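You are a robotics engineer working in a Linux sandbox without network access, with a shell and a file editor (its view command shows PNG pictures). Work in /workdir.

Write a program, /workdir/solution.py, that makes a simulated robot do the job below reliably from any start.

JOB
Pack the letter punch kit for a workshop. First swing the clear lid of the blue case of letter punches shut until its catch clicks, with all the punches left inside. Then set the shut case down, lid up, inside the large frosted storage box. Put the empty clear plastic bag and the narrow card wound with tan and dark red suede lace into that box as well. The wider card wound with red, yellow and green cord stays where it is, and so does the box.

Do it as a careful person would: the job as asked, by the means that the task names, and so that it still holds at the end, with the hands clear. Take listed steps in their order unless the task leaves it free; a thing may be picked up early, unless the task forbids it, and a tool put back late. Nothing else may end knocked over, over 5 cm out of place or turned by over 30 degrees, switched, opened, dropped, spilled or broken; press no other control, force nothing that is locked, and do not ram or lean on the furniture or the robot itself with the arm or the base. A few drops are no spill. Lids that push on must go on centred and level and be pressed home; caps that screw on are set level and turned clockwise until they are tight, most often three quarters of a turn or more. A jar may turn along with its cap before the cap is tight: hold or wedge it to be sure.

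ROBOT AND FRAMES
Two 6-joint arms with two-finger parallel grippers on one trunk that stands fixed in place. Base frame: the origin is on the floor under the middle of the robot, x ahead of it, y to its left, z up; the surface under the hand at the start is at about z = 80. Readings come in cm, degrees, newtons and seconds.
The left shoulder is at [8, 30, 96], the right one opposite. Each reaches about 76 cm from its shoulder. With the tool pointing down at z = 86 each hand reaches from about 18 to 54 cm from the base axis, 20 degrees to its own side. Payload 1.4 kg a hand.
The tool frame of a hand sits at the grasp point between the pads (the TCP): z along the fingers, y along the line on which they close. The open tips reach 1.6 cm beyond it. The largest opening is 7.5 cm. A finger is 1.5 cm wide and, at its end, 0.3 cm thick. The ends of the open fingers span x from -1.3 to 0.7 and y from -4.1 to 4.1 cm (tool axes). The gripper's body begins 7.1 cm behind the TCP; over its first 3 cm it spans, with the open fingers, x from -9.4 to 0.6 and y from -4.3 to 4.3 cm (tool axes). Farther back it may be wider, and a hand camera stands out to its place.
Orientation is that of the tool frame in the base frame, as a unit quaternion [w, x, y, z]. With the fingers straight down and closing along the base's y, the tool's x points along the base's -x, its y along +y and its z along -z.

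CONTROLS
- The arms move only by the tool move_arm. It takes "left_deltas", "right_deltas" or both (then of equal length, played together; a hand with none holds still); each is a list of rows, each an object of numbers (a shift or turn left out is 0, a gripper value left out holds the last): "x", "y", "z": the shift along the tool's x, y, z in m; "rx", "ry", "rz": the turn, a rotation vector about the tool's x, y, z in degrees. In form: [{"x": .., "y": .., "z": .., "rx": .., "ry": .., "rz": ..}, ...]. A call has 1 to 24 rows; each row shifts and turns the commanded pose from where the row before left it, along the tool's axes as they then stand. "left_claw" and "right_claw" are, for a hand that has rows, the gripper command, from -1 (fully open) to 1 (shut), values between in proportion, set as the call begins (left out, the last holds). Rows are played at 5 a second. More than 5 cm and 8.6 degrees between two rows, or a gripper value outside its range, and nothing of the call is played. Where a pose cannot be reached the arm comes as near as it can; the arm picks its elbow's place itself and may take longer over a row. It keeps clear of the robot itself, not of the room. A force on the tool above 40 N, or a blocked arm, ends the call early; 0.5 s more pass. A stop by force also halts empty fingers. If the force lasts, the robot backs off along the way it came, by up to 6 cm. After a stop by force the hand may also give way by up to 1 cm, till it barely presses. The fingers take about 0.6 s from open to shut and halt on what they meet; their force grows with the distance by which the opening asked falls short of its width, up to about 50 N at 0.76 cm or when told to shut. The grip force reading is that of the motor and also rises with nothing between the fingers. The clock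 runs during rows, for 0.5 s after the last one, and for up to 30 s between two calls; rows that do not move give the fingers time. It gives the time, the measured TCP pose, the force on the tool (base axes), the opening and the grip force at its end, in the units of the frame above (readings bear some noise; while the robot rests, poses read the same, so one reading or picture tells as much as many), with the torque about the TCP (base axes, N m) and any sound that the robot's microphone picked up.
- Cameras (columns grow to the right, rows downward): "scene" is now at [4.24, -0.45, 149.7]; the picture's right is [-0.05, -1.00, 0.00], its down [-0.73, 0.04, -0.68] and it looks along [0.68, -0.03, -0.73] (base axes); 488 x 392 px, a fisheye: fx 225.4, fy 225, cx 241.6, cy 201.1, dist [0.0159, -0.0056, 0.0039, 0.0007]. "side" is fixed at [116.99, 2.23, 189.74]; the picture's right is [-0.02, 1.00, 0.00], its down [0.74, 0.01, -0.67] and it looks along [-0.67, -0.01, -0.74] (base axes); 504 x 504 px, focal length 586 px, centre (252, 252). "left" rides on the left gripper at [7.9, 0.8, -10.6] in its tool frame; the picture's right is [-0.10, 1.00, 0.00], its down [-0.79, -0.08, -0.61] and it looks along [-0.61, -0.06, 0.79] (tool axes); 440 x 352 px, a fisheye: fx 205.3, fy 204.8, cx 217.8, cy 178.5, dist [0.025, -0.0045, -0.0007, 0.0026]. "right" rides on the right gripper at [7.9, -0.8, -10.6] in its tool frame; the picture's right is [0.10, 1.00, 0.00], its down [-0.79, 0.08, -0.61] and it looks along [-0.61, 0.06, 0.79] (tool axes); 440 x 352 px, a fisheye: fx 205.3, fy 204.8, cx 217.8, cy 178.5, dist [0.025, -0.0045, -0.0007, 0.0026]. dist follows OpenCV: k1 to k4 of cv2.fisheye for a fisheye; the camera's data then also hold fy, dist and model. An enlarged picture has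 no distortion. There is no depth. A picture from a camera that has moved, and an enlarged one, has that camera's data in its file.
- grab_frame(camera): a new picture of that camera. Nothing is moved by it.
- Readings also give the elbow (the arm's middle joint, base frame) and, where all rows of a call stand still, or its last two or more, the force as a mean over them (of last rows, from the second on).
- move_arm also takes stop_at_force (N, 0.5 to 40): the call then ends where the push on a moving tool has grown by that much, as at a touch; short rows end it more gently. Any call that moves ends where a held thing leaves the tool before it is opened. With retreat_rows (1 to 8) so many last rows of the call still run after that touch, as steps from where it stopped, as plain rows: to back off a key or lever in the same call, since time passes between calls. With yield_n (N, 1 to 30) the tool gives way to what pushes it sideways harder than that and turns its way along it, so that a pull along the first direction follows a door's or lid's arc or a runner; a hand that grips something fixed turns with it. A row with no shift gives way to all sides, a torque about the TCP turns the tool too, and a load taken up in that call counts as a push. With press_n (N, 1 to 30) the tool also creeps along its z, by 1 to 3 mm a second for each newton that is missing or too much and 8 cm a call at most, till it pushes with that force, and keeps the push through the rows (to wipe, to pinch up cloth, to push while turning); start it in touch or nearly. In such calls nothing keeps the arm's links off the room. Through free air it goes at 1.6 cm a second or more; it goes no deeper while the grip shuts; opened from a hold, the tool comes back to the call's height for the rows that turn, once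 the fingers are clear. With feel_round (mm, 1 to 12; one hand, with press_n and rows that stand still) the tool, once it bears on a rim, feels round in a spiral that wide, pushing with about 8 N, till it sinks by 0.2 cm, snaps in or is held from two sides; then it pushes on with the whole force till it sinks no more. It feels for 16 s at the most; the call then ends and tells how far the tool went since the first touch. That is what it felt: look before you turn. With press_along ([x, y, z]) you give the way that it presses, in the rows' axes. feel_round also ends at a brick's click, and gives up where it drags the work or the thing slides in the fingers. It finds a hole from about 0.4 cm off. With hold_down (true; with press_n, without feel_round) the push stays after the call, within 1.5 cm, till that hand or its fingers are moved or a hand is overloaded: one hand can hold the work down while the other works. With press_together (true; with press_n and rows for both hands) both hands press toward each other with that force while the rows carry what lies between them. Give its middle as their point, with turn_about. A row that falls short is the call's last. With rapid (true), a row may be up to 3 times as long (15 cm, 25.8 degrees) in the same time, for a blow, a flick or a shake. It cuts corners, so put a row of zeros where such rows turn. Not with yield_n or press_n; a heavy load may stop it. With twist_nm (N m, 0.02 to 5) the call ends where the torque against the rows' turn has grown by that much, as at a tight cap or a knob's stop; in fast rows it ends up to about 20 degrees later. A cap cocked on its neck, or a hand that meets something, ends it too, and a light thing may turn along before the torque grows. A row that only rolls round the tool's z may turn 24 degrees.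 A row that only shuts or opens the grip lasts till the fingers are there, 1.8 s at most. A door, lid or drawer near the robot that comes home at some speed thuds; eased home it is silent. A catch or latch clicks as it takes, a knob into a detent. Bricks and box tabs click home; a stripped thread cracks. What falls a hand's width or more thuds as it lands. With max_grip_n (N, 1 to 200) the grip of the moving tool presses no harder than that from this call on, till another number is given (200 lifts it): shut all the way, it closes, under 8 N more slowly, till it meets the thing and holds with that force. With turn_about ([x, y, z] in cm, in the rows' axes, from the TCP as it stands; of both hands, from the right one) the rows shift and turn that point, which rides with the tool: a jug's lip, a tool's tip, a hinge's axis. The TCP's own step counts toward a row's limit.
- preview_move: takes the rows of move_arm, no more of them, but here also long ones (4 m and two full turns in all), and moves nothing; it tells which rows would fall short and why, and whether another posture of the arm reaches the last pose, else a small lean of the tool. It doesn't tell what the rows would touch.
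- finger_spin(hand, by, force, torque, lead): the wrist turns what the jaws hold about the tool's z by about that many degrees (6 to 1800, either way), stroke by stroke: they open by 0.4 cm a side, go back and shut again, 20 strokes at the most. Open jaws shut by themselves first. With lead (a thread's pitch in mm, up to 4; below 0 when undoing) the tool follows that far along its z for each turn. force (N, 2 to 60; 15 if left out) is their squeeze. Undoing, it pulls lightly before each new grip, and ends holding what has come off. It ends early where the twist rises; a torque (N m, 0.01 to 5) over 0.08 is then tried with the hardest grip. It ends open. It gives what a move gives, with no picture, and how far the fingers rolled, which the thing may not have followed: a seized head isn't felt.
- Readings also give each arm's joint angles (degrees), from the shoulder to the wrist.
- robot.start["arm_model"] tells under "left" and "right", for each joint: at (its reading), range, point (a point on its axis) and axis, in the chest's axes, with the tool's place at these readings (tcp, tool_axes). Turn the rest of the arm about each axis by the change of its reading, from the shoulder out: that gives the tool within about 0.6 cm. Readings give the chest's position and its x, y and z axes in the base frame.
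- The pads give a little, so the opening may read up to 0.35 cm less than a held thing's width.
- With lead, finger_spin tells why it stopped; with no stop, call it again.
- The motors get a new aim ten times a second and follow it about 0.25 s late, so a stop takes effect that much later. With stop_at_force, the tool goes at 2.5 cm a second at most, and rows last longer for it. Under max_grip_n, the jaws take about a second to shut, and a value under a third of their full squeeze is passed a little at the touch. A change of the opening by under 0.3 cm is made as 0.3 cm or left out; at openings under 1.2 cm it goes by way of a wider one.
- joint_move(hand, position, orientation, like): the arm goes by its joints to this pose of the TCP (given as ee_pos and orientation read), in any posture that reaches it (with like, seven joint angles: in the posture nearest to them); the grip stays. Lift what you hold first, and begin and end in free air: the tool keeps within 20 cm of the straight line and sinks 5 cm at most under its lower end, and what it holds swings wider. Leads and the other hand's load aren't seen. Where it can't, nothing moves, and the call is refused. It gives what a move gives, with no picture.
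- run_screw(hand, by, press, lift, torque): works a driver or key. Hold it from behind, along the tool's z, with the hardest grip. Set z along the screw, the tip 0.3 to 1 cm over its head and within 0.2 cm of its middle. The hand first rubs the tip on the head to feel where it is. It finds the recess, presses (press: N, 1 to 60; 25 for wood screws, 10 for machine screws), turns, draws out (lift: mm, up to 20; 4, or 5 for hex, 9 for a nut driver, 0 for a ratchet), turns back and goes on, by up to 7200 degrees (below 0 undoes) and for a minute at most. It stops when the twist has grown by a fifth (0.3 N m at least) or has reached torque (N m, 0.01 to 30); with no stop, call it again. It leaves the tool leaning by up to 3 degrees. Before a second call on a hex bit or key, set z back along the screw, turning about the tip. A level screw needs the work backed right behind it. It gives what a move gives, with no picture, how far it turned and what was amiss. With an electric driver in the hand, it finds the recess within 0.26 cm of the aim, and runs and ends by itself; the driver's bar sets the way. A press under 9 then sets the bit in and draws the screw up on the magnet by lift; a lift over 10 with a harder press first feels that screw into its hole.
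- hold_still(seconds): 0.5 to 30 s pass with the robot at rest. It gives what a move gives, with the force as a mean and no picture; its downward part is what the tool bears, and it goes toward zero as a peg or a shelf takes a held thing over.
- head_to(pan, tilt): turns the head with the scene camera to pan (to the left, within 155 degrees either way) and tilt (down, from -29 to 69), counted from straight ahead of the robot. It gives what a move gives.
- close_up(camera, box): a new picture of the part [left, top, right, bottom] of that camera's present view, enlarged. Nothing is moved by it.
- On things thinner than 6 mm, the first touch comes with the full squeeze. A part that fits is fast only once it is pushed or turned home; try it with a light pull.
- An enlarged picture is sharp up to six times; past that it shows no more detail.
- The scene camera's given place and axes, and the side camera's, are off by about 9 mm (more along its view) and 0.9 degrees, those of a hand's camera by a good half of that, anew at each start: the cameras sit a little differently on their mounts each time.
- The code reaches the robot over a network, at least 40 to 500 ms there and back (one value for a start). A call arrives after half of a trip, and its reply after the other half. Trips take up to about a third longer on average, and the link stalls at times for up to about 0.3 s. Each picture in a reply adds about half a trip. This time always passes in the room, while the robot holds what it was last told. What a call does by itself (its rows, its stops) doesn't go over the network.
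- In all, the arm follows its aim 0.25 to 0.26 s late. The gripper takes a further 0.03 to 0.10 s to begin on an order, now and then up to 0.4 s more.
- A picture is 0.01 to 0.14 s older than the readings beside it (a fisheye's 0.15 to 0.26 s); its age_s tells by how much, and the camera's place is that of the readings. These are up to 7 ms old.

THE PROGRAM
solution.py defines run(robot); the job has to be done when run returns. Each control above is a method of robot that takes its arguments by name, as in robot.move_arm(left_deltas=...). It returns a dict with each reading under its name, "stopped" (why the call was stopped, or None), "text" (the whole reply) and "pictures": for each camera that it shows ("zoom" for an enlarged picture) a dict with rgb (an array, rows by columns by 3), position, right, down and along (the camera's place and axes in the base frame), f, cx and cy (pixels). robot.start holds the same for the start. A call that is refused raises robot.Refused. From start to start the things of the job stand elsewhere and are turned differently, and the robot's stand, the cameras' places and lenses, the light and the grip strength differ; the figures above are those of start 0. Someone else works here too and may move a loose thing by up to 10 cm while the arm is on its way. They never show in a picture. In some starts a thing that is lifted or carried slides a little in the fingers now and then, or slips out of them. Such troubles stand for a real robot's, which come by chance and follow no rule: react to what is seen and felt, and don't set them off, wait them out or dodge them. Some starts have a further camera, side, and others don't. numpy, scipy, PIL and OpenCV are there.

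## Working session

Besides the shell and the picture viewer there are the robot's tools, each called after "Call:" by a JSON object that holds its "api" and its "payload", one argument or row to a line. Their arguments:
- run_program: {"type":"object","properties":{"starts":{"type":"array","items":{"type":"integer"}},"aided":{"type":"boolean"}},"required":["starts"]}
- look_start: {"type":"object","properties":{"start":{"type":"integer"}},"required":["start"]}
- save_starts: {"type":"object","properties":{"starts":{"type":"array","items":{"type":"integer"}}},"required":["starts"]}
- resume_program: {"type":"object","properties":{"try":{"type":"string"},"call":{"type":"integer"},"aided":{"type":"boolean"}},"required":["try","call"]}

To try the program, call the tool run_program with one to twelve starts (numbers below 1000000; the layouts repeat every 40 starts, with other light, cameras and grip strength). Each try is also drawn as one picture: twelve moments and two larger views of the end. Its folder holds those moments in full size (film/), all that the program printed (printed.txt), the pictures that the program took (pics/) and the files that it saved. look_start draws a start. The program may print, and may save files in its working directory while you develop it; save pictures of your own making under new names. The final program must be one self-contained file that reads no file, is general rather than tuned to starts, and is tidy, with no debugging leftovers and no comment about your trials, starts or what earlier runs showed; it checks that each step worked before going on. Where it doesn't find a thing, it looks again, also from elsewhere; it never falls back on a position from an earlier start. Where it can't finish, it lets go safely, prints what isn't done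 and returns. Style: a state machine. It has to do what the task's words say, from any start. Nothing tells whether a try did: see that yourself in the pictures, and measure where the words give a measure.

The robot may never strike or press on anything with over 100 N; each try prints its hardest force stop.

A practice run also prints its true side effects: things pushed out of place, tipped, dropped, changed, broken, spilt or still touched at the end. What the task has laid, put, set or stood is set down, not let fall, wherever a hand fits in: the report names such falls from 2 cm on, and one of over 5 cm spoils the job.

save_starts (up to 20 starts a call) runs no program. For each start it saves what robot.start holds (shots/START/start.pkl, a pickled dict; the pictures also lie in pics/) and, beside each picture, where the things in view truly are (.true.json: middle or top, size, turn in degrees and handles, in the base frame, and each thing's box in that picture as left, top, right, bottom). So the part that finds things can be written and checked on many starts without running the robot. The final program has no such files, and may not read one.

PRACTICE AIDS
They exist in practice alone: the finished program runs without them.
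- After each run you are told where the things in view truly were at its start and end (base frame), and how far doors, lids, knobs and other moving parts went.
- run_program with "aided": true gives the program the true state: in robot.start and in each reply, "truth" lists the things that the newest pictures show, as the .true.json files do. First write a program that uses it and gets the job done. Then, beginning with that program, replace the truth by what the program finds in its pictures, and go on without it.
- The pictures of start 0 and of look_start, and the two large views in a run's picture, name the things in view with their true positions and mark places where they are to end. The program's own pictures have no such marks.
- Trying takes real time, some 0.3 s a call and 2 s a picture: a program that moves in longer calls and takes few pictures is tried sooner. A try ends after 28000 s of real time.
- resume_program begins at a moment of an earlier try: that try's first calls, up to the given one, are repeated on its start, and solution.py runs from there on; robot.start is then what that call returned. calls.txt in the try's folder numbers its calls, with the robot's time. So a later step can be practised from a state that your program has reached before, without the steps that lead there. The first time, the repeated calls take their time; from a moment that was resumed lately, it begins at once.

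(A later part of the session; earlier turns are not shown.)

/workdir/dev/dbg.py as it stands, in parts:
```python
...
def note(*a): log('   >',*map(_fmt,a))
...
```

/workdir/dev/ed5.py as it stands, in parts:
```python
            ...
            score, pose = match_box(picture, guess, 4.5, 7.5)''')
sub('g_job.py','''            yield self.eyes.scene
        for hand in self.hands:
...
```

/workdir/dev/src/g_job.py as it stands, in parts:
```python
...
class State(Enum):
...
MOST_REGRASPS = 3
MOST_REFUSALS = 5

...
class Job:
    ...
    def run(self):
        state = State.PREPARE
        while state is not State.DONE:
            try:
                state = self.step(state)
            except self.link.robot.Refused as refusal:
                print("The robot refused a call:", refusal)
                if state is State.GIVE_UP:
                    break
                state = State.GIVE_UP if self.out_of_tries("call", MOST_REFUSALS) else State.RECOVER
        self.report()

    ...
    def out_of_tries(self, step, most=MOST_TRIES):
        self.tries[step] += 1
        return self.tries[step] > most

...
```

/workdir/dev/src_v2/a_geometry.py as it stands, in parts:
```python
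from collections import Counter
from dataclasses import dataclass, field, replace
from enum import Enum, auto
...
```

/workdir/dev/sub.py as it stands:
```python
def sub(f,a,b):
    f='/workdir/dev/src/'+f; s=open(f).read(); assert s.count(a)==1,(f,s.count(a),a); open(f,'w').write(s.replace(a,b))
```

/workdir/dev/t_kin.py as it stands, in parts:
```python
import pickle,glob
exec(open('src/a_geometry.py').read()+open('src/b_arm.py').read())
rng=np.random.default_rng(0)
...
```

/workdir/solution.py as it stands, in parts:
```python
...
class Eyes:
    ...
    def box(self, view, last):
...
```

```bash
cd /workdir/dev; cat src/e_plan.py
```

```text
# ---------------------------------------------------------------- planning

# The box: its origin lies under its middle and y runs along its length. Half sizes are (across, along).
BOX_RIM_Z = 10.5
BOX_FLOOR_Z = 0.3
BOX_INNER_FLOOR = np.array([7.6, 15.2])
BOX_INNER_RIM = np.array([8.2, 15.9])
BOX_OUTER_RIM = np.array([8.65, 16.4])

HAND_CAMERA = np.array([8.7, 0.0, -11.8])

# The way of the shut fingertips from behind the open lid to above its front, as (x, z) in the case's frame.
LID_WAY = ((12.0, 4.6), (5.5, 8.6), (2.0, 8.6), (-1.2, 7.3))


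@dataclass(frozen=True)
class Kind:
    """How a thing is handled. Its origin lies under its middle and y runs along its length."""
    name: str
    half: tuple        # half width and half length
    height: float
    grip_z: float      # height of the grasp point over its underside
    grip_y: tuple      # grasp places along its length, the best first
    rolls: tuple       # sideways leans that the grasp may have
    most_tilt: float   # forward lean beyond which the hand's camera sees it badly
    looks: tuple       # heights of the fingertips over its top at which the aim is corrected
    widths: tuple      # openings that show it to be in the fingers
    force: float
    release: float     # opening that lets it go
    drop_z: float      # height of the grasp point over the support when it is let go
    carry_z: float     # height of the grasp point in transit
    sag: float         # how far its weight pulls the hand down

    def grasps(self):
        """Tool poses in the thing's frame, each with a cost."""
        return [(Pose(np.array([0.0, y, self.grip_z]), rot([0, roll, 0]) @ tool_axes(yaw, tilt)),
                 0.1 * abs(y - self.grip_y[0]) + 0.006 * abs(tilt - 15) + 0.03 * max(tilt - self.most_tilt, 0)
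                 + 0.08 * abs(roll))
                for y in self.grip_y for yaw in (90, -90) for tilt in range(-5, 45, 5) for roll in self.rolls]


CASE = Kind("case", half=(3.7, 8.5), height=LID_TOP, grip_z=2.6, grip_y=(0.0, -0.8, 0.8), rolls=(0,), most_tilt=25,
            looks=(4.2, 2.7, 1.6, 0.8, 0.65, 0.5), widths=(6.6, 7.4), force=200, release=7.5, drop_z=2.6,
            carry_z=98.0, sag=2.0)
BAG = Kind("bag", half=(6.0, 6.0), height=4.0, grip_z=2.0, grip_y=(0.0,), rolls=(0, -7, 7), most_tilt=40,
           looks=(5.0,), widths=(0.05, 1.5), force=200, release=4.0, drop_z=3.6, carry_z=100.0, sag=0.0)
CARD = Kind("card", half=(3.2, 5.6), height=2.4, grip_z=1.9, grip_y=(-1.0, 0.0, -2.0), rolls=(0, -7, 7), most_tilt=25,
            looks=(4.2, 1.6), widths=(5.2, 6.8), force=12, release=7.2, drop_z=1.9, carry_z=97.5, sag=0.0)
KINDS = (CASE, BAG, CARD)


def hand_outline(opening):
    """Points on the outside of the fingers, body and camera, in the tool frame."""
    inner = opening / 2
    one_side = polyline([(0.8, inner + 0.3, 1.6), (0.5, inner + 2.7, -5.3), (0.5, inner + 2.7, -6.4),
                         (-9.9, inner + 2.5, -6.4), (-9.9, inner + 2.5, -5.2), (-5.5, inner + 2.0, -3.8),
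                         (-0.4, inner + 0.3, 1.6)], 1.6)
    one_side = np.vstack([one_side, [(-9.4, 4.3, -10.0), (0.6, 4.3, -10.0)]])
    camera = HAND_CAMERA + np.vstack([np.eye(3), -np.eye(3)]) * [1.8, 2.2, 1.8]
    return np.vstack([one_side, one_side * [1, -1, 1], camera, polyline([(-1, 0, -11.4), (7, 0, -11.2)], 2.0),
                      polyline([(-9.4, 0, -7), (-9.4, 0, -13), (-7.3, 0, -20)], 3.0)])


@dataclass
class Bench:
    """What a survey showed: the box, the pose of each kind of thing, and where the top is bare."""
    box: Pose = None
    things: dict = field(default_factory=dict)
    lid_down: bool = False
    is_bare: object = None

    def in_box(self, pose):
        return outside(self.box.inverse()(pose.p), BOX_INNER_FLOOR) < 0

    def clearance(self, points, inside, without):
        """Least distance of each set of points from the box and from the case."""
        local = self.box.inverse()(points)
        if inside:
            share = np.clip(local[..., 2:] / BOX_RIM_Z, 0, 1)
            wall = -outside(local, BOX_INNER_FLOOR + share * (BOX_INNER_RIM - BOX_INNER_FLOOR))
        else:
            wall = outside(local, BOX_OUTER_RIM)
        gap = np.maximum(wall, local[..., 2] - BOX_RIM_Z)
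        if without is not CASE:
            local = self.things[CASE].inverse()(points)
            gap = np.minimum(gap, np.maximum(outside(local, CASE.half), local[..., 2] - CASE.height))
        return gap.min(-1)


@dataclass
class Transfer:
    """One pick and place. Source and target are in the survey's terms, the rest in those of the arm's readings."""
    kind: Kind
    hand: Hand
    grasp: Pose         # the tool's pose in the thing's frame
    source: Pose
    target: Pose
    into_box: bool
    seen: Pose = None   # the thing as the hand's camera shows it
    shift: Pose = None  # from the survey's terms to the arm's, near the target
    attempts: int = 0
    putting_back: bool = False

    def turn_back(self):
        self.target, self.shift, self.into_box, self.putting_back = self.seen, None, False, True

    def release_pose(self):
        """Where the tool is when it lets go."""
        target = self.target if self.shift is None else self.shift @ self.target
        return (target @ self.grasp).moved((self.kind.drop_z - self.kind.grip_z) * UP)


class Planner:
    """Chooses hand, grasp and place. A score is about the least clearance in cm; reach counts alike."""

    BEST = 2.0
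    GOOD = 0.6
    FAIR = 0.2
    USABLE = -0.2

    def __init__(self, hands):
        self.hands = hands
        self.failed = []      # transfers whose way of grasping did not work
        self.relayed = set()  # things that have been moved to a better place on the table

    def lid_sweep(self, case, lid_down):
        """The hand and the poses that swing the lid down (or only lead to pressing it, if it is down)."""
        tips = case([(x, 3.0, z) for x, z in LID_WAY[-1 if lid_down else 0:]])
        options = []
        for hand in self.hands:
            bearing = azimuth(tips[0] - hand.arm.base)
            for roll in (0, -45, 45, -90, 90):
                for lean in range(15, 60, 5):
                    R = hand.arm.leaned(Pose(tips[0], tool_axes(bearing + roll)), lean).R
                    way = tips - R @ FINGERTIP
                    room = hand.arm.margin(np.vstack([way, way[-1] - 4 * UP]), np.array([R] * (len(way) + 1))).min()
                    camera = (R @ HAND_CAMERA)[2] - 6.0
                    score = min(room / 6, camera, 1.5) - 0.02 * lean - 0.004 * abs(roll) - 0.004 * abs(bearing)
                    options.append((score, hand, [Pose(p, R) for p in way]))
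        return max(options, key=lambda option: option[0])[1:]

    @staticmethod
    def box_view(hand, box, release):
        """A pose turned like the one in which the hand lets go, from which its camera sees the box from end to end."""
        forward = box.R[:, 1] * np.sign(box.R[:, 1] @ np.cross(release.R[:, 1], UP))
        across = np.cross(forward, UP)
        shifts = grid((0, -9), (18, 9), 3.0, 0.0).reshape(-1, 3)[:, :2]
        options = []
        for tilt in range(0, 45, 5):
            R = tool_axes(azimuth(forward), tilt)
            for z in (TRAVEL_Z + 1, TRAVEL_Z + 4, TRAVEL_Z + 7):
                camera = R @ HAND_CAMERA + (z - TABLE_Z) * UP
                behind = BOX_INNER_FLOOR[1] + camera[2] * np.tan(np.radians(tilt - 3)) + camera @ forward
                places = box.p - behind * forward + (z - TABLE_Z) * UP + shifts @ [forward, across]
                scores = (np.minimum(hand.arm.margin(places, np.array([R] * len(places))), 5.0)
                          - np.abs(shifts) @ [0.1, 0.04] - 0.02 * abs(tilt - 12) - 0.02 * z)
                options.append((scores.max(), Pose(places[scores.argmax()], R)))
        return max(options, key=lambda option: option[0])[1]

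    @staticmethod
    def reach(hand, kind, p, R, straight):
        arm = hand.arm
        low = np.minimum(arm.margin(p, R), arm.margin(p + straight * UP, R))
        top = p * [1, 1, 0] + (kind.carry_z + kind.sag) * UP
        out = (p - arm.base) * [1, 1, 0]
        axis = np.cross(out / np.linalg.norm(out, axis=-1, keepdims=True), UP)
        high = np.max([arm.margin(top, rot(lean * axis) @ R) for lean in (0, 12, 24)], axis=0)
        return np.minimum(low, high + 3) / 6

    def scores(self, bench, kind, hand, places, picking, inside, grasps=None):
        """Score of each grasp (columns) with the thing at each of the places (rows)."""
        grasps, costs = zip(*(grasps or kind.grasps()))
        lift = 0.0 if picking else kind.drop_z - kind.grip_z
        p = np.vstack([place([grasp.p for grasp in grasps]) for place in places]) + lift * UP
        R = np.vstack([place.R @ np.array([grasp.R for grasp in grasps]) for place in places])
        straight = kind.height - kind.grip_z + 3.0 if picking else 3.0 + kind.sag
        score = np.minimum(self.reach(hand, kind, p, R, straight), self.BEST)
        some = score > -0.25
        points = hand_outline(7.5 if picking else kind.release) @ R[some].transpose(0, 2, 1) + p[some, None]
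        score[some] = np.minimum(score[some], bench.clearance(points, inside, kind))
        return score.reshape(len(places), -1) - costs

    def box_places(self, bench, kind):
        """Places in the box, each with the highest score it may get: the case at one end, the rest beside it."""
        box = bench.box
        if kind is CASE:
            along = BOX_INNER_FLOOR[1] - CASE.half[1] - 0.2
            return [(box @ Pose.flat(0, end * along, BOX_FLOOR_Z, yaw + skew), 0.8 if skew else self.BEST)
                    for end in (1, -1) for yaw in (0, 180) for skew in (0, -6, 6)]
        case = bench.things[CASE]
        middle = box.inverse()(case.p)[1]
        end = -np.sign(middle) or 1.0
        near, far = end * middle + CASE.half[1], BOX_INNER_FLOOR[1] + 0.2
        places = [(case @ Pose.flat(0, 0, CASE.height, yaw), 0.45) for yaw in (0, 180)]
        if far - near > (8.0 if kind is BAG else 2 * CARD.half[1]):
            shifts, skew = ((0.0, -1.0), 15) if kind is BAG else ((0.0,), 5)
            places += [(box @ Pose.flat(0, end * ((near + far) / 2 + shift), BOX_FLOOR_Z, yaw + turn),
                        1.0 if shift or turn else self.BEST)
                       for shift in shifts for yaw in (0, 180) for turn in (0, -skew, skew)]
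        return places

    def box_scores(self, bench, kind, hand):
        places, ceilings = zip(*self.box_places(bench, kind))
        return places, np.minimum(self.scores(bench, kind, hand, places, False, True), np.array(ceilings)[:, None])

    def room_left(self, bench, case_place):
        """How well the card could be put in after the case has gone to this place."""
        later = Bench(bench.box, {CASE: case_place})
        return max(self.box_scores(later, CARD, hand)[1].max() for hand in self.hands)

    @staticmethod
    def table_places(bench, kind):
        """Free places on the table where a thing may be passed on or gripped anew."""
        outline = polyline(np.array([(1, 1), (1, -1), (-1, -1), (-1, 1), (1, 1), (-1, -1)]) * kind.half, 2.0)
        outline = np.c_[outline, np.zeros(len(outline))]
        obstacles = [(bench.box.inverse(), BOX_OUTER_RIM + 2.5)] + [
            (pose.inverse(), np.add(other.half, 1.5)) for other, pose in bench.things.items() if other is not kind]
        places = []
        for x, y, _ in grid((28, -21), (52, 21), 3.0, TABLE_Z).reshape(-1, 3):
            for yaw in range(0, 360 if kind is CARD else 180, 15):
                place = Pose.flat(x, y, TABLE_Z, yaw)
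                points = place(outline)
                if all(outside(frame(points), half).min() > 0 for frame, half in obstacles) \
                        and bench.is_bare(points).all():
                    places.append(place)
        return places

    def distrust(self, kind, hand):
        """A cost for each grasp, which grows once grasps like it have failed twice."""
        failed = [transfer.grasp.R for transfer in self.failed if transfer.kind is kind and transfer.hand is hand]
        return np.array([0.4 * max(sum(np.linalg.norm(rotvec(grasp.R @ R.T)) < 12 for R in failed) - 1, 0)
                         for grasp, _ in kind.grasps()])

    def plan(self, bench, kind):
        """The next transfer of the thing: into the box if one hand can do that well, else to a better place."""
        source = bench.things[kind]
        sources = [source.moved(0, yaw * UP) for yaw in (range(0, 180, 15) if kind is BAG else (0,))]
        picks, puts, options = {}, {}, []
        for hand in self.hands:
            picks[hand] = self.scores(bench, kind, hand, sources, True, bench.in_box(source))
            picks[hand] -= self.distrust(kind, hand)
            places, put = self.box_scores(bench, kind, hand)
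            if kind is CASE:
                put = np.minimum(put, [[self.room_left(bench, place) + 0.3] for place in places])
            puts[hand] = put.max(0)
            options.append(self.best(kind, hand, sources, picks[hand], places, put, True))
        direct = max(score for score, _ in options)
        enough = self.FAIR if kind in self.relayed else self.GOOD
        places = self.table_places(bench, kind) if direct < enough and not bench.in_box(source) else []
        if places:
            onward = np.max([np.minimum(self.scores(bench, kind, hand, places, True, False) - 0.6, puts[hand]).max(1)
                             for hand in self.hands], axis=0)
            remote = 0.02 * np.array([max(np.linalg.norm((place.p - hand.arm.base)[:2]) for hand in self.hands) - 40
                                      for place in places]).clip(0)
            for hand in self.hands:
                put = np.minimum(self.scores(bench, kind, hand, places, False, False), onward[:, None] - 0.15)
                options.append(self.best(kind, hand, sources, picks[hand], places, put - remote[:, None], False))
            options = options[:2] + [option for option in options[2:] if option[0] > direct + 0.15]
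        score, transfer = max(options, key=lambda option: option[0])
        note("plan", kind.name, direct, score)
        return transfer if score > self.USABLE else None

    @staticmethod
    def best(kind, hand, sources, pick, places, put, into_box):
        first, second = pick.max(0), put.max(0)
        both = np.minimum(first, second)
        choice = np.argmax(both + 0.1 * (first + second))
        return both[choice], Transfer(kind, hand, kind.grasps()[choice][0], sources[pick[:, choice].argmax()],
                                      places[put[:, choice].argmax()], into_box)

    def regripped(self, bench, transfer, grasp):
        """The grasp to go by, given the one that is seen: as much of its turn as the hand can follow."""
        options = [(Pose(grasp.p, transfer.grasp.toward(grasp, share).R), 0.0) for share in (1.0, 0.7, 0.4, 0.0)]
        scores, = self.scores(bench, transfer.kind, transfer.hand, [transfer.target], False, transfer.into_box,
                              options)
        return options[np.minimum(scores, 0.5).argmax()][0]
```

```bash
cd /workdir/dev; cat src/f_eyes.py; cat dbg.py; cat lg.sh
```

```text
# ---------------------------------------------------------------- looking

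class Camera:
    def __init__(self, link, name):
        self.link, self.name = link, name
        self.lens = None

    def placed(self, picture):
        return picture

    def take(self, box=None):
        return self.link.picture(self.name, box)

    def whole(self):
        self.lens = self.take()
        return self.placed(self.lens)

    def zoom(self, pose, half, height):
        """An enlarged picture of a block that stands at pose."""
        block = [(x, y, z) for x in (-half[0], half[0]) for y in (-half[1], half[1]) for z in (0, height)]
        pixels = self.placed(self.lens).project(pose(block))
        size = np.array(self.lens.rgb.shape[1::-1])
        low = np.clip(pixels.min(0), 0, size - 24)
        high = np.clip(pixels.max(0), low + 24, size)
        return self.placed(self.take([int(value) for value in (*low, *high)]))

    def label(self, case):
        """The share of the label's edges that a close look shows, and the pose of the case by them."""
        return label_pose(self.zoom(case @ Pose(LABEL_MIDDLE), (4.4, 7.2), 0), case)


class HandCamera(Camera):
    def __init__(self, hand):
        super().__init__(hand.link, hand.side)
        self.hand = hand
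        self.mount = None

    def placed(self, picture):
        return picture if self.mount is None else replace(picture, camera=self.hand.pose @ self.mount)

    def take(self, box=None):
        self.hand.settle()
        return super().take(box)

    def calibrate(self):
        """Find how the camera truly sits on the hand, from the outline of the open fingers."""
        nominal = self.whole().camera
        self.mount = self.hand.pose.inverse() @ nominal
        picture = self.zoom(self.hand.pose @ Pose(np.array([-1.0, 0.0, -2.0])), (1.5, 5.6), 4.5)
        fingers, _ = fit_edges(replace(picture, camera=self.mount), Pose(np.zeros(3)), FINGER_EDGES, warmth,
                               (0.9, 0.5, 0.25, 0.15), (0.4, 0.4, 0.4, 0.6, 0.6, 0.6))
        self.mount = fingers.inverse() @ self.mount


def levelled(pose, pivot):
    """A pose seen from a hand, turned about the grasp point so that the hand's own lean drops out."""
    axis = np.cross(pose.R[:, 2], UP)
    turn = rot(pose.slope * axis / max(np.linalg.norm(axis), 1e-9))
    return Pose(pivot + turn @ (pose.p - pivot), turn @ pose.R)


def seated(pose, picture, floor):
    """A pose slid along the line of sight till it stands on the floor."""
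    ray = pose.p + 4 * UP - picture.camera.p
    return pose.moved(ray * (floor - pose.p[2]) / ray[2])


def match(look, picture, guess, reach, turn=180):
    """The score and pose of the best likeness within reach of a guess, and turned from it by no more than turn."""
    yaws = guess.yaw + np.arange(-turn, turn + 1, 8)
    return look.refine(picture, look.search(picture, guess.p - reach, guess.p + reach, guess.p[2], yaws)[0])


def match_shut_case(picture, guess):
    """The score, the share of its label's edges and the pose; the guess may be the wrong way round."""
    fits = []
    for turn, bonus in ((0, 0.1), (180, 0.0)):
        score, pose = match(SHUT_CASE, picture, guess.moved(0.0, turn * UP), 4, 88)
        agreement, _ = label_pose(picture, pose)
        fits.append((score + 0.5 * agreement + bonus, (score, agreement, pose)))
    return max(fits, key=lambda fit: fit[0])[1]


def match_box(picture, guess, reach, turn, tilts=False):
    leans = (-4, 0, 4) if tilts else (0,)
    turns = [rot([x, y, z]) @ guess.R for x in leans for y in leans for z in np.arange(-turn, turn + 1, 2.5)]
    rough, fine = (BoxOutline(picture, guess.p, width) for width in (0.7, 0.45))
    starts = BoxOutline(picture, guess.p, 0.8).search(guess.p - reach, guess.p + reach, turns, 1, 12)
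    return max((fine.refine(rough.refine(start, tilts)[1], tilts) for start in starts), key=lambda fit: fit[0])


class Eyes:
    def __init__(self, link, hands):
        self.scene = Camera(link, "scene")
        self.on = {hand: HandCamera(hand) for hand in hands}
        self.without_bag = None  # a picture of the box before the bag went in
        self.bag_was_near = []   # places on the table where the bag has been handled

    def survey(self, camera, bench, last_box, expected):
        """Add to the bench what it lacks and the camera shows; expected holds places in the box to look at first."""
        view = camera.whole()
        if bench.box is None and camera is self.scene:
            bench.box = self.box(view, last_box)
        if bench.box is None:
            return
        for kind, find in ((CASE, self.case), (CARD, self.card), (BAG, self.bag)):
            if kind not in bench.things:
                pose = find(camera, view, bench, [bench.box @ expected[kind]] if kind in expected else [])
                if pose is not None:
                    bench.things[kind] = pose
        bench.is_bare = bench.is_bare or bare_top(view, bench.things)

    def box(self, view, last):
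        def guesses():
            if last is not None:
                yield last
            outline = BoxOutline(view, np.array([42.0, 0.0, 85.0]), 1.2)
            yield from outline.search(BENCH_LOW, BENCH_HIGH, [rot(yaw * UP) for yaw in range(-90, 90, 5)], 5, 3)

        fits = []
        for guess in guesses():
            picture = self.scene.zoom(guess, BOX_OUTER_RIM + 3, BOX_RIM_Z)
            score, pose = match_box(picture, guess, 4.5, 7.5)
            note("box", score, pose)
            fits.append((score, Pose.flat(*seated(pose, picture, TABLE_Z).p, pose.yaw)))
            if score > 0.72:
                break
        score, pose = max(fits, key=lambda fit: fit[0])
        return pose if score > 0.58 else None

    @staticmethod
    def case(camera, view, bench, guesses):
        """The pose of the case; the bench is told whether its lid is down."""
        rough = [look.refine(view, look.search(view, BENCH_LOW, BENCH_HIGH, TABLE_Z)[0])
                 for look in (OPEN_CASE, SHUT_CASE)]
        for guess in guesses + [pose for _, pose in sorted(rough, key=lambda fit: -fit[0])]:
            picture = camera.zoom(guess, (11, 11), 9)
            open_score, open_pose = match(OPEN_CASE, picture, guess, 4)
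            shut_score, agreement, shut_pose = match_shut_case(picture, guess)
            note("case", open_score, open_pose, shut_score, shut_pose, agreement)
            sure = shut_score + 0.5 * agreement > (0.8 if bench.in_box(shut_pose) else 1.02)
            bench.lid_down = sure and shut_score > open_score
            if bench.lid_down or (open_score > 0.6 and not bench.in_box(open_pose)):
                return shut_pose if bench.lid_down else open_pose
        return None

    @staticmethod
    def card(camera, view, bench, guesses):
        for guess in guesses + LACE_CARD.search(view, BENCH_LOW, BENCH_HIGH, TABLE_Z, count=3):
            score, pose = match(LACE_CARD, camera.zoom(guess, (9, 9), 2), guess, 3)
            note("card", score, pose)
            if score > (0.45 if bench.in_box(pose) and any(guess is place for place in guesses) else 0.57):
                return pose
        return None

    def bag(self, camera, view, bench, guesses):
        """On the table the bag is a pale patch. In the box it only shows as a change between two pictures."""
        def free(points):
            clear = outside(bench.box.inverse()(points), BOX_OUTER_RIM) > 0
            for kind, pose in bench.things.items():
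                clear &= outside(pose.inverse()(points), kind.half) > 0
            return clear

        score, pose = find_bag(view, BENCH_LOW, BENCH_HIGH, TABLE_Z, free)
        note("bag", score, pose)
        if self.without_bag is not None and np.allclose(view.camera.R, self.without_bag.camera.R, atol=0.02):
            change, place = find_new_film(self.without_bag, view, bench.box)
            note("film", change, place)
            if change > (0.03 if guesses else 0.06) and score < 0.72:
                return place
        if score > 0.68:
            return pose
        score, pose = max((find_bag(view, point - 8, point + 8, TABLE_Z, free) for point in self.bag_was_near),
                          key=lambda fit: fit[0], default=(0.0, None))
        note("bag near", score, pose)
        return pose if score > 0.45 else None

    def from_hand(self, hand, kind, guess, look, near):
        """Where the hand's camera shows a thing, or None if it is not about where the guess has it.

        near says that the guess comes from the look before; otherwise the thing is sought well around it.
        """
        camera = self.on[hand]
        if kind is BAG:
            score, pose = find_bag(camera.whole(), guess.p - 5, guess.p + 5, guess.p[2])
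            note("hand bag", score, pose)
            return Pose(pose.p, guess.R) if score > 0.35 and np.linalg.norm(pose.p - guess.p) < 5 else None
        if not near:
            score, pose = match(look, camera.whole(), guess, 11, 24)
            note("hand wide", score, pose)
            if np.linalg.norm(pose.p - guess.p) > 5:
                return None
            guess = pose
        if not (near and look is SHUT_CASE):
            score, guess = match(look, camera.zoom(guess, np.add(kind.half, 2.5), kind.height), guess, 3, 16)
            note("hand " + kind.name, score, guess)
            if score < (0.35 if near else 0.5):
                return None
        if look is not SHUT_CASE:
            return guess
        agreement, pose = camera.label(guess)
        note("hand label", agreement, pose)
        return pose if agreement > (0.45 if near else 0.6) else None

    def box_from_hand(self, hand, guess):
        score, pose = match_box(self.on[hand].whole(), guess, 4.5, 7.5, True)
        pose = levelled(pose, hand.pose.p)
        note("hand box", score, pose)
        return pose if score > 0.5 and np.linalg.norm(pose.p - guess.p) < 5.5 else None

    def box_moved(self, box):
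        """Whether the scene camera shows the box clearly better somewhere else than where it stood."""
        picture = self.scene.zoom(box, BOX_OUTER_RIM + 10, BOX_RIM_Z)
        here, _ = match_box(picture, box, 0.8, 2.5)
        there, pose = match_box(picture, box, 11.0, 15)
        note("box moved", here, there, pose)
        return there > max(here + 0.2, 0.55) and np.linalg.norm(pose.p[:2] - box.p[:2]) > 3.0

    def case_in_hand(self, hand, grasp):
        """The tool's pose in the frame of the case that it holds, unless the camera sees the label edge on."""
        hand.settle()
        if grasp(self.on[hand].mount.p)[2] < LID_TOP + 3.0:
            return grasp
        guess = hand.pose @ grasp.inverse()
        agreement, pose = self.on[hand].label(guess)
        note("held", agreement, guess.inverse() @ pose)
        return pose.inverse() @ hand.pose if agreement > 0.58 else grasp


import pickle as _pk, os as _os
_LOG=[]
def log(*a):
    with open('log.txt','a') as f: print(*a,file=f)
_call=Link.call
def _logged(self,control,**kw):
    r=_call(self,control,**kw)
    self.n=getattr(self,'n',0)+1
    if r.get('truth'): self.truth=r['truth']
    if r.get('pictures'):
        tag=getattr(self,'tag','')
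        _pk.dump({'pic':list(r['pictures'].values())[0],'cam':kw['camera'],'read':{k:v for k,v in self.readings.items() if k not in('pictures','text','truth','arm_model')},'truth':r.get('truth')},open(f'p{self.n:03d}_{kw["camera"]}{tag}.pkl','wb'))
    if control=='move_arm': self.last=(kw,r)
    return r
Link.call=_logged
_hinit=Hand.__init__
def _hi(self,link,side):
    _hinit(self,link,side); link.hands={**getattr(link,'hands',{}),side:self}
Hand.__init__=_hi
def truth(link,name):
    for t in getattr(link,'truth',link.robot.start.get('truth')):
        if t['name']==name and 'centre' in t: return t
_step=Job.step
def _ls(self,state):
    t=self.transfer
    log('==',state.name,*((t.kind.name,t.hand.side,'src',t.source.p.round(1),round(t.source.yaw),'tgt',t.target.p.round(1),round(t.target.yaw),'box' if t.into_box else 'table','tilt',round(np.degrees(np.arcsin(-t.grasp.R[2,0])))) if state is State.APPROACH else ()))
    return _step(self,state)
Job.step=_ls

def _fmt(v):
    if isinstance(v,Pose): return f"<{v.p[0]:.2f} {v.p[1]:.2f} {v.p[2]:.2f} y{v.yaw:.1f}"+(f" t{rotvec(rot(-v.yaw*UP)@v.R)[:2].round(1)}>" if v.slope>0.01 else ">")
    if isinstance(v,np.ndarray): return str(v.round(2))
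    if isinstance(v,float): return f"{v:.2f}"
    return str(v)
def note(*a): log('   >',*map(_fmt,a))
_seen={}
_SHORT={'punch case lid':'LID','letter punch case':'CASE','clear cord bag':'BAG','frosted storage box':'BOX','suede lace card':'CARD'}
_logged0=Link.call
def _logged2(self,control,**kw):
    r=_logged0(self,control,**kw)
    if r.get('pictures'):
        ch=[]
        for t in r.get('truth') or []:
            if t['name'] in _SHORT and 'top' not in t and 'centre' in t:
                v=(t['centre'],t.get('yaw'),t.get('tilt'),t.get('now'),t.get('top_z'))
                if _seen.get(t['name'])!=v: _seen[t['name']]=v;ch.append(f"{_SHORT[t['name']]} {[x for x in v if x is not None]}")
        log(f"[{self.n}] pic {kw['camera']} {kw.get('box','')}",*(['TRUTH']+ch if ch else []))
    return r
Link.call=_logged2

_play0=Hand._play
def _play1(self,poses,still,**o):
    ok=_play0(self,poses,still,**o)
    kw,r=self.link.last;h=self.side
    ex=[l for l in r['text'].split('\n') if not l.startswith(('left_','right_','chest','head','clock','left joints','right joints','truth'))]
    log(f"[{self.link.n}] t={r['clock']} {h} rows={len(kw[h+'_deltas'])} p={r[h+'_ee_pos']} lag={(self.pose.p-self.aim.p).round(2)} {rotvec(self.pose.R@self.aim.R.T).round(1)} F={r[h+'_ft_force']} w={r[h+'_width']} g={r[h+'_finger_force']}",r['stopped'] or '',ex or '')
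    return ok
Hand._play=_play1
#!/bin/bash
# short log view: lg.sh RUNDIR FROM TO  (call numbers);  with 4th arg: notes only
sed -E 's/ dq=\[[^]]*\]//; s/ rows=[0-9]+//; s/  +/ /g; s/t=[0-9.]+ //; s/ g=[0-9.]+//; s/\[ /[/g; s/ \]/]/g' "$1/log.txt" | awk -v a=${2:-0} -v b=${3:-9999} '{ if (match($0,/^\[[0-9]+\]/)) n=substr($0,2,RLENGTH-2)+0; if (n>=a && n<=b) print }' | if [ -n "$4" ]; then grep -vE '^\[[0-9]+\] (left|right) .*w=[0-9.]+ *$' | grep -vE '^\[[0-9]+\] pic [a-z]+ (\[[0-9, ]+\])? *$' | sed -E 's/pic [a-z]+ (\[[0-9, ]+\])? ?//' | grep -vE '^== (DECIDE|PLAN)'; else sed -E 's/ F=\[[^]]*\]//' | grep -vE '^\[[0-9]+\] pic [a-z]+ (\[[0-9, ]+\])? *$'; fi | cut -c1-${W:-170}
```

```bash
cd /workdir/dev; cp -r src src_v3
cat > build.sh <<'EOF'
#!/bin/bash
# no arguments: the final program (note() lines stripped); with dbg.py etc.: a logged practice build
if [ $# -eq 0 ]; then
  cat /workdir/dev/src/*.py | grep -vE '^\s*note\(' > /workdir/solution.py
else
  cat /workdir/dev/src/*.py "$@" > /workdir/solution.py
fi
python3 -m py_compile /workdir/solution.py
EOF
python3 - <<'EOF'
from sub import sub
sub('g_job.py', '''            except self.link.robot.Refused as refusal:
                print("The robot refused a call:", refusal)
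                if state is State.GIVE_UP:
                    break
                state = State.GIVE_UP if self.out_of_tries("call", MOST_REFUSALS) else State.RECOVER
''', '''            except (self.link.robot.Refused, ValueError) as fault:
                print(f"The step {state.name} broke off: {fault}")
                if state is State.GIVE_UP:
                    break
                state = State.GIVE_UP if self.out_of_tries("fault", MOST_FAULTS) else State.RECOVER
''')
sub('g_job.py', 'MOST_REFUSALS = 5', 'MOST_FAULTS = 5')
sub('a_geometry.py', 'from collections import Counter\n', '''"""Packs the letter punch kit: latches the case, then puts it, the bag and the lace card into the storage box.

The scene camera surveys the bench while the arms are folded away. A planner picks the hand, the grasp and the
place for each thing, by way of a free spot on the table where one hand cannot do it at once. The hand cameras
steer the last part of each approach, and a new survey checks every step before the next one begins.
"""
from collections import Counter
''')
EOF
./build.sh; awk 'length>120' ../solution.py | wc -l; python3 -m pyflakes ../solution.py 2>&1 | head; grep -n "note" ../solution.py; ./build.sh dbg.py; df -h /workdir | tail -1
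```

```text
0
python3.13: No module named pyflakes
/dev/vda        252G  5.9G   76G   8% /
```

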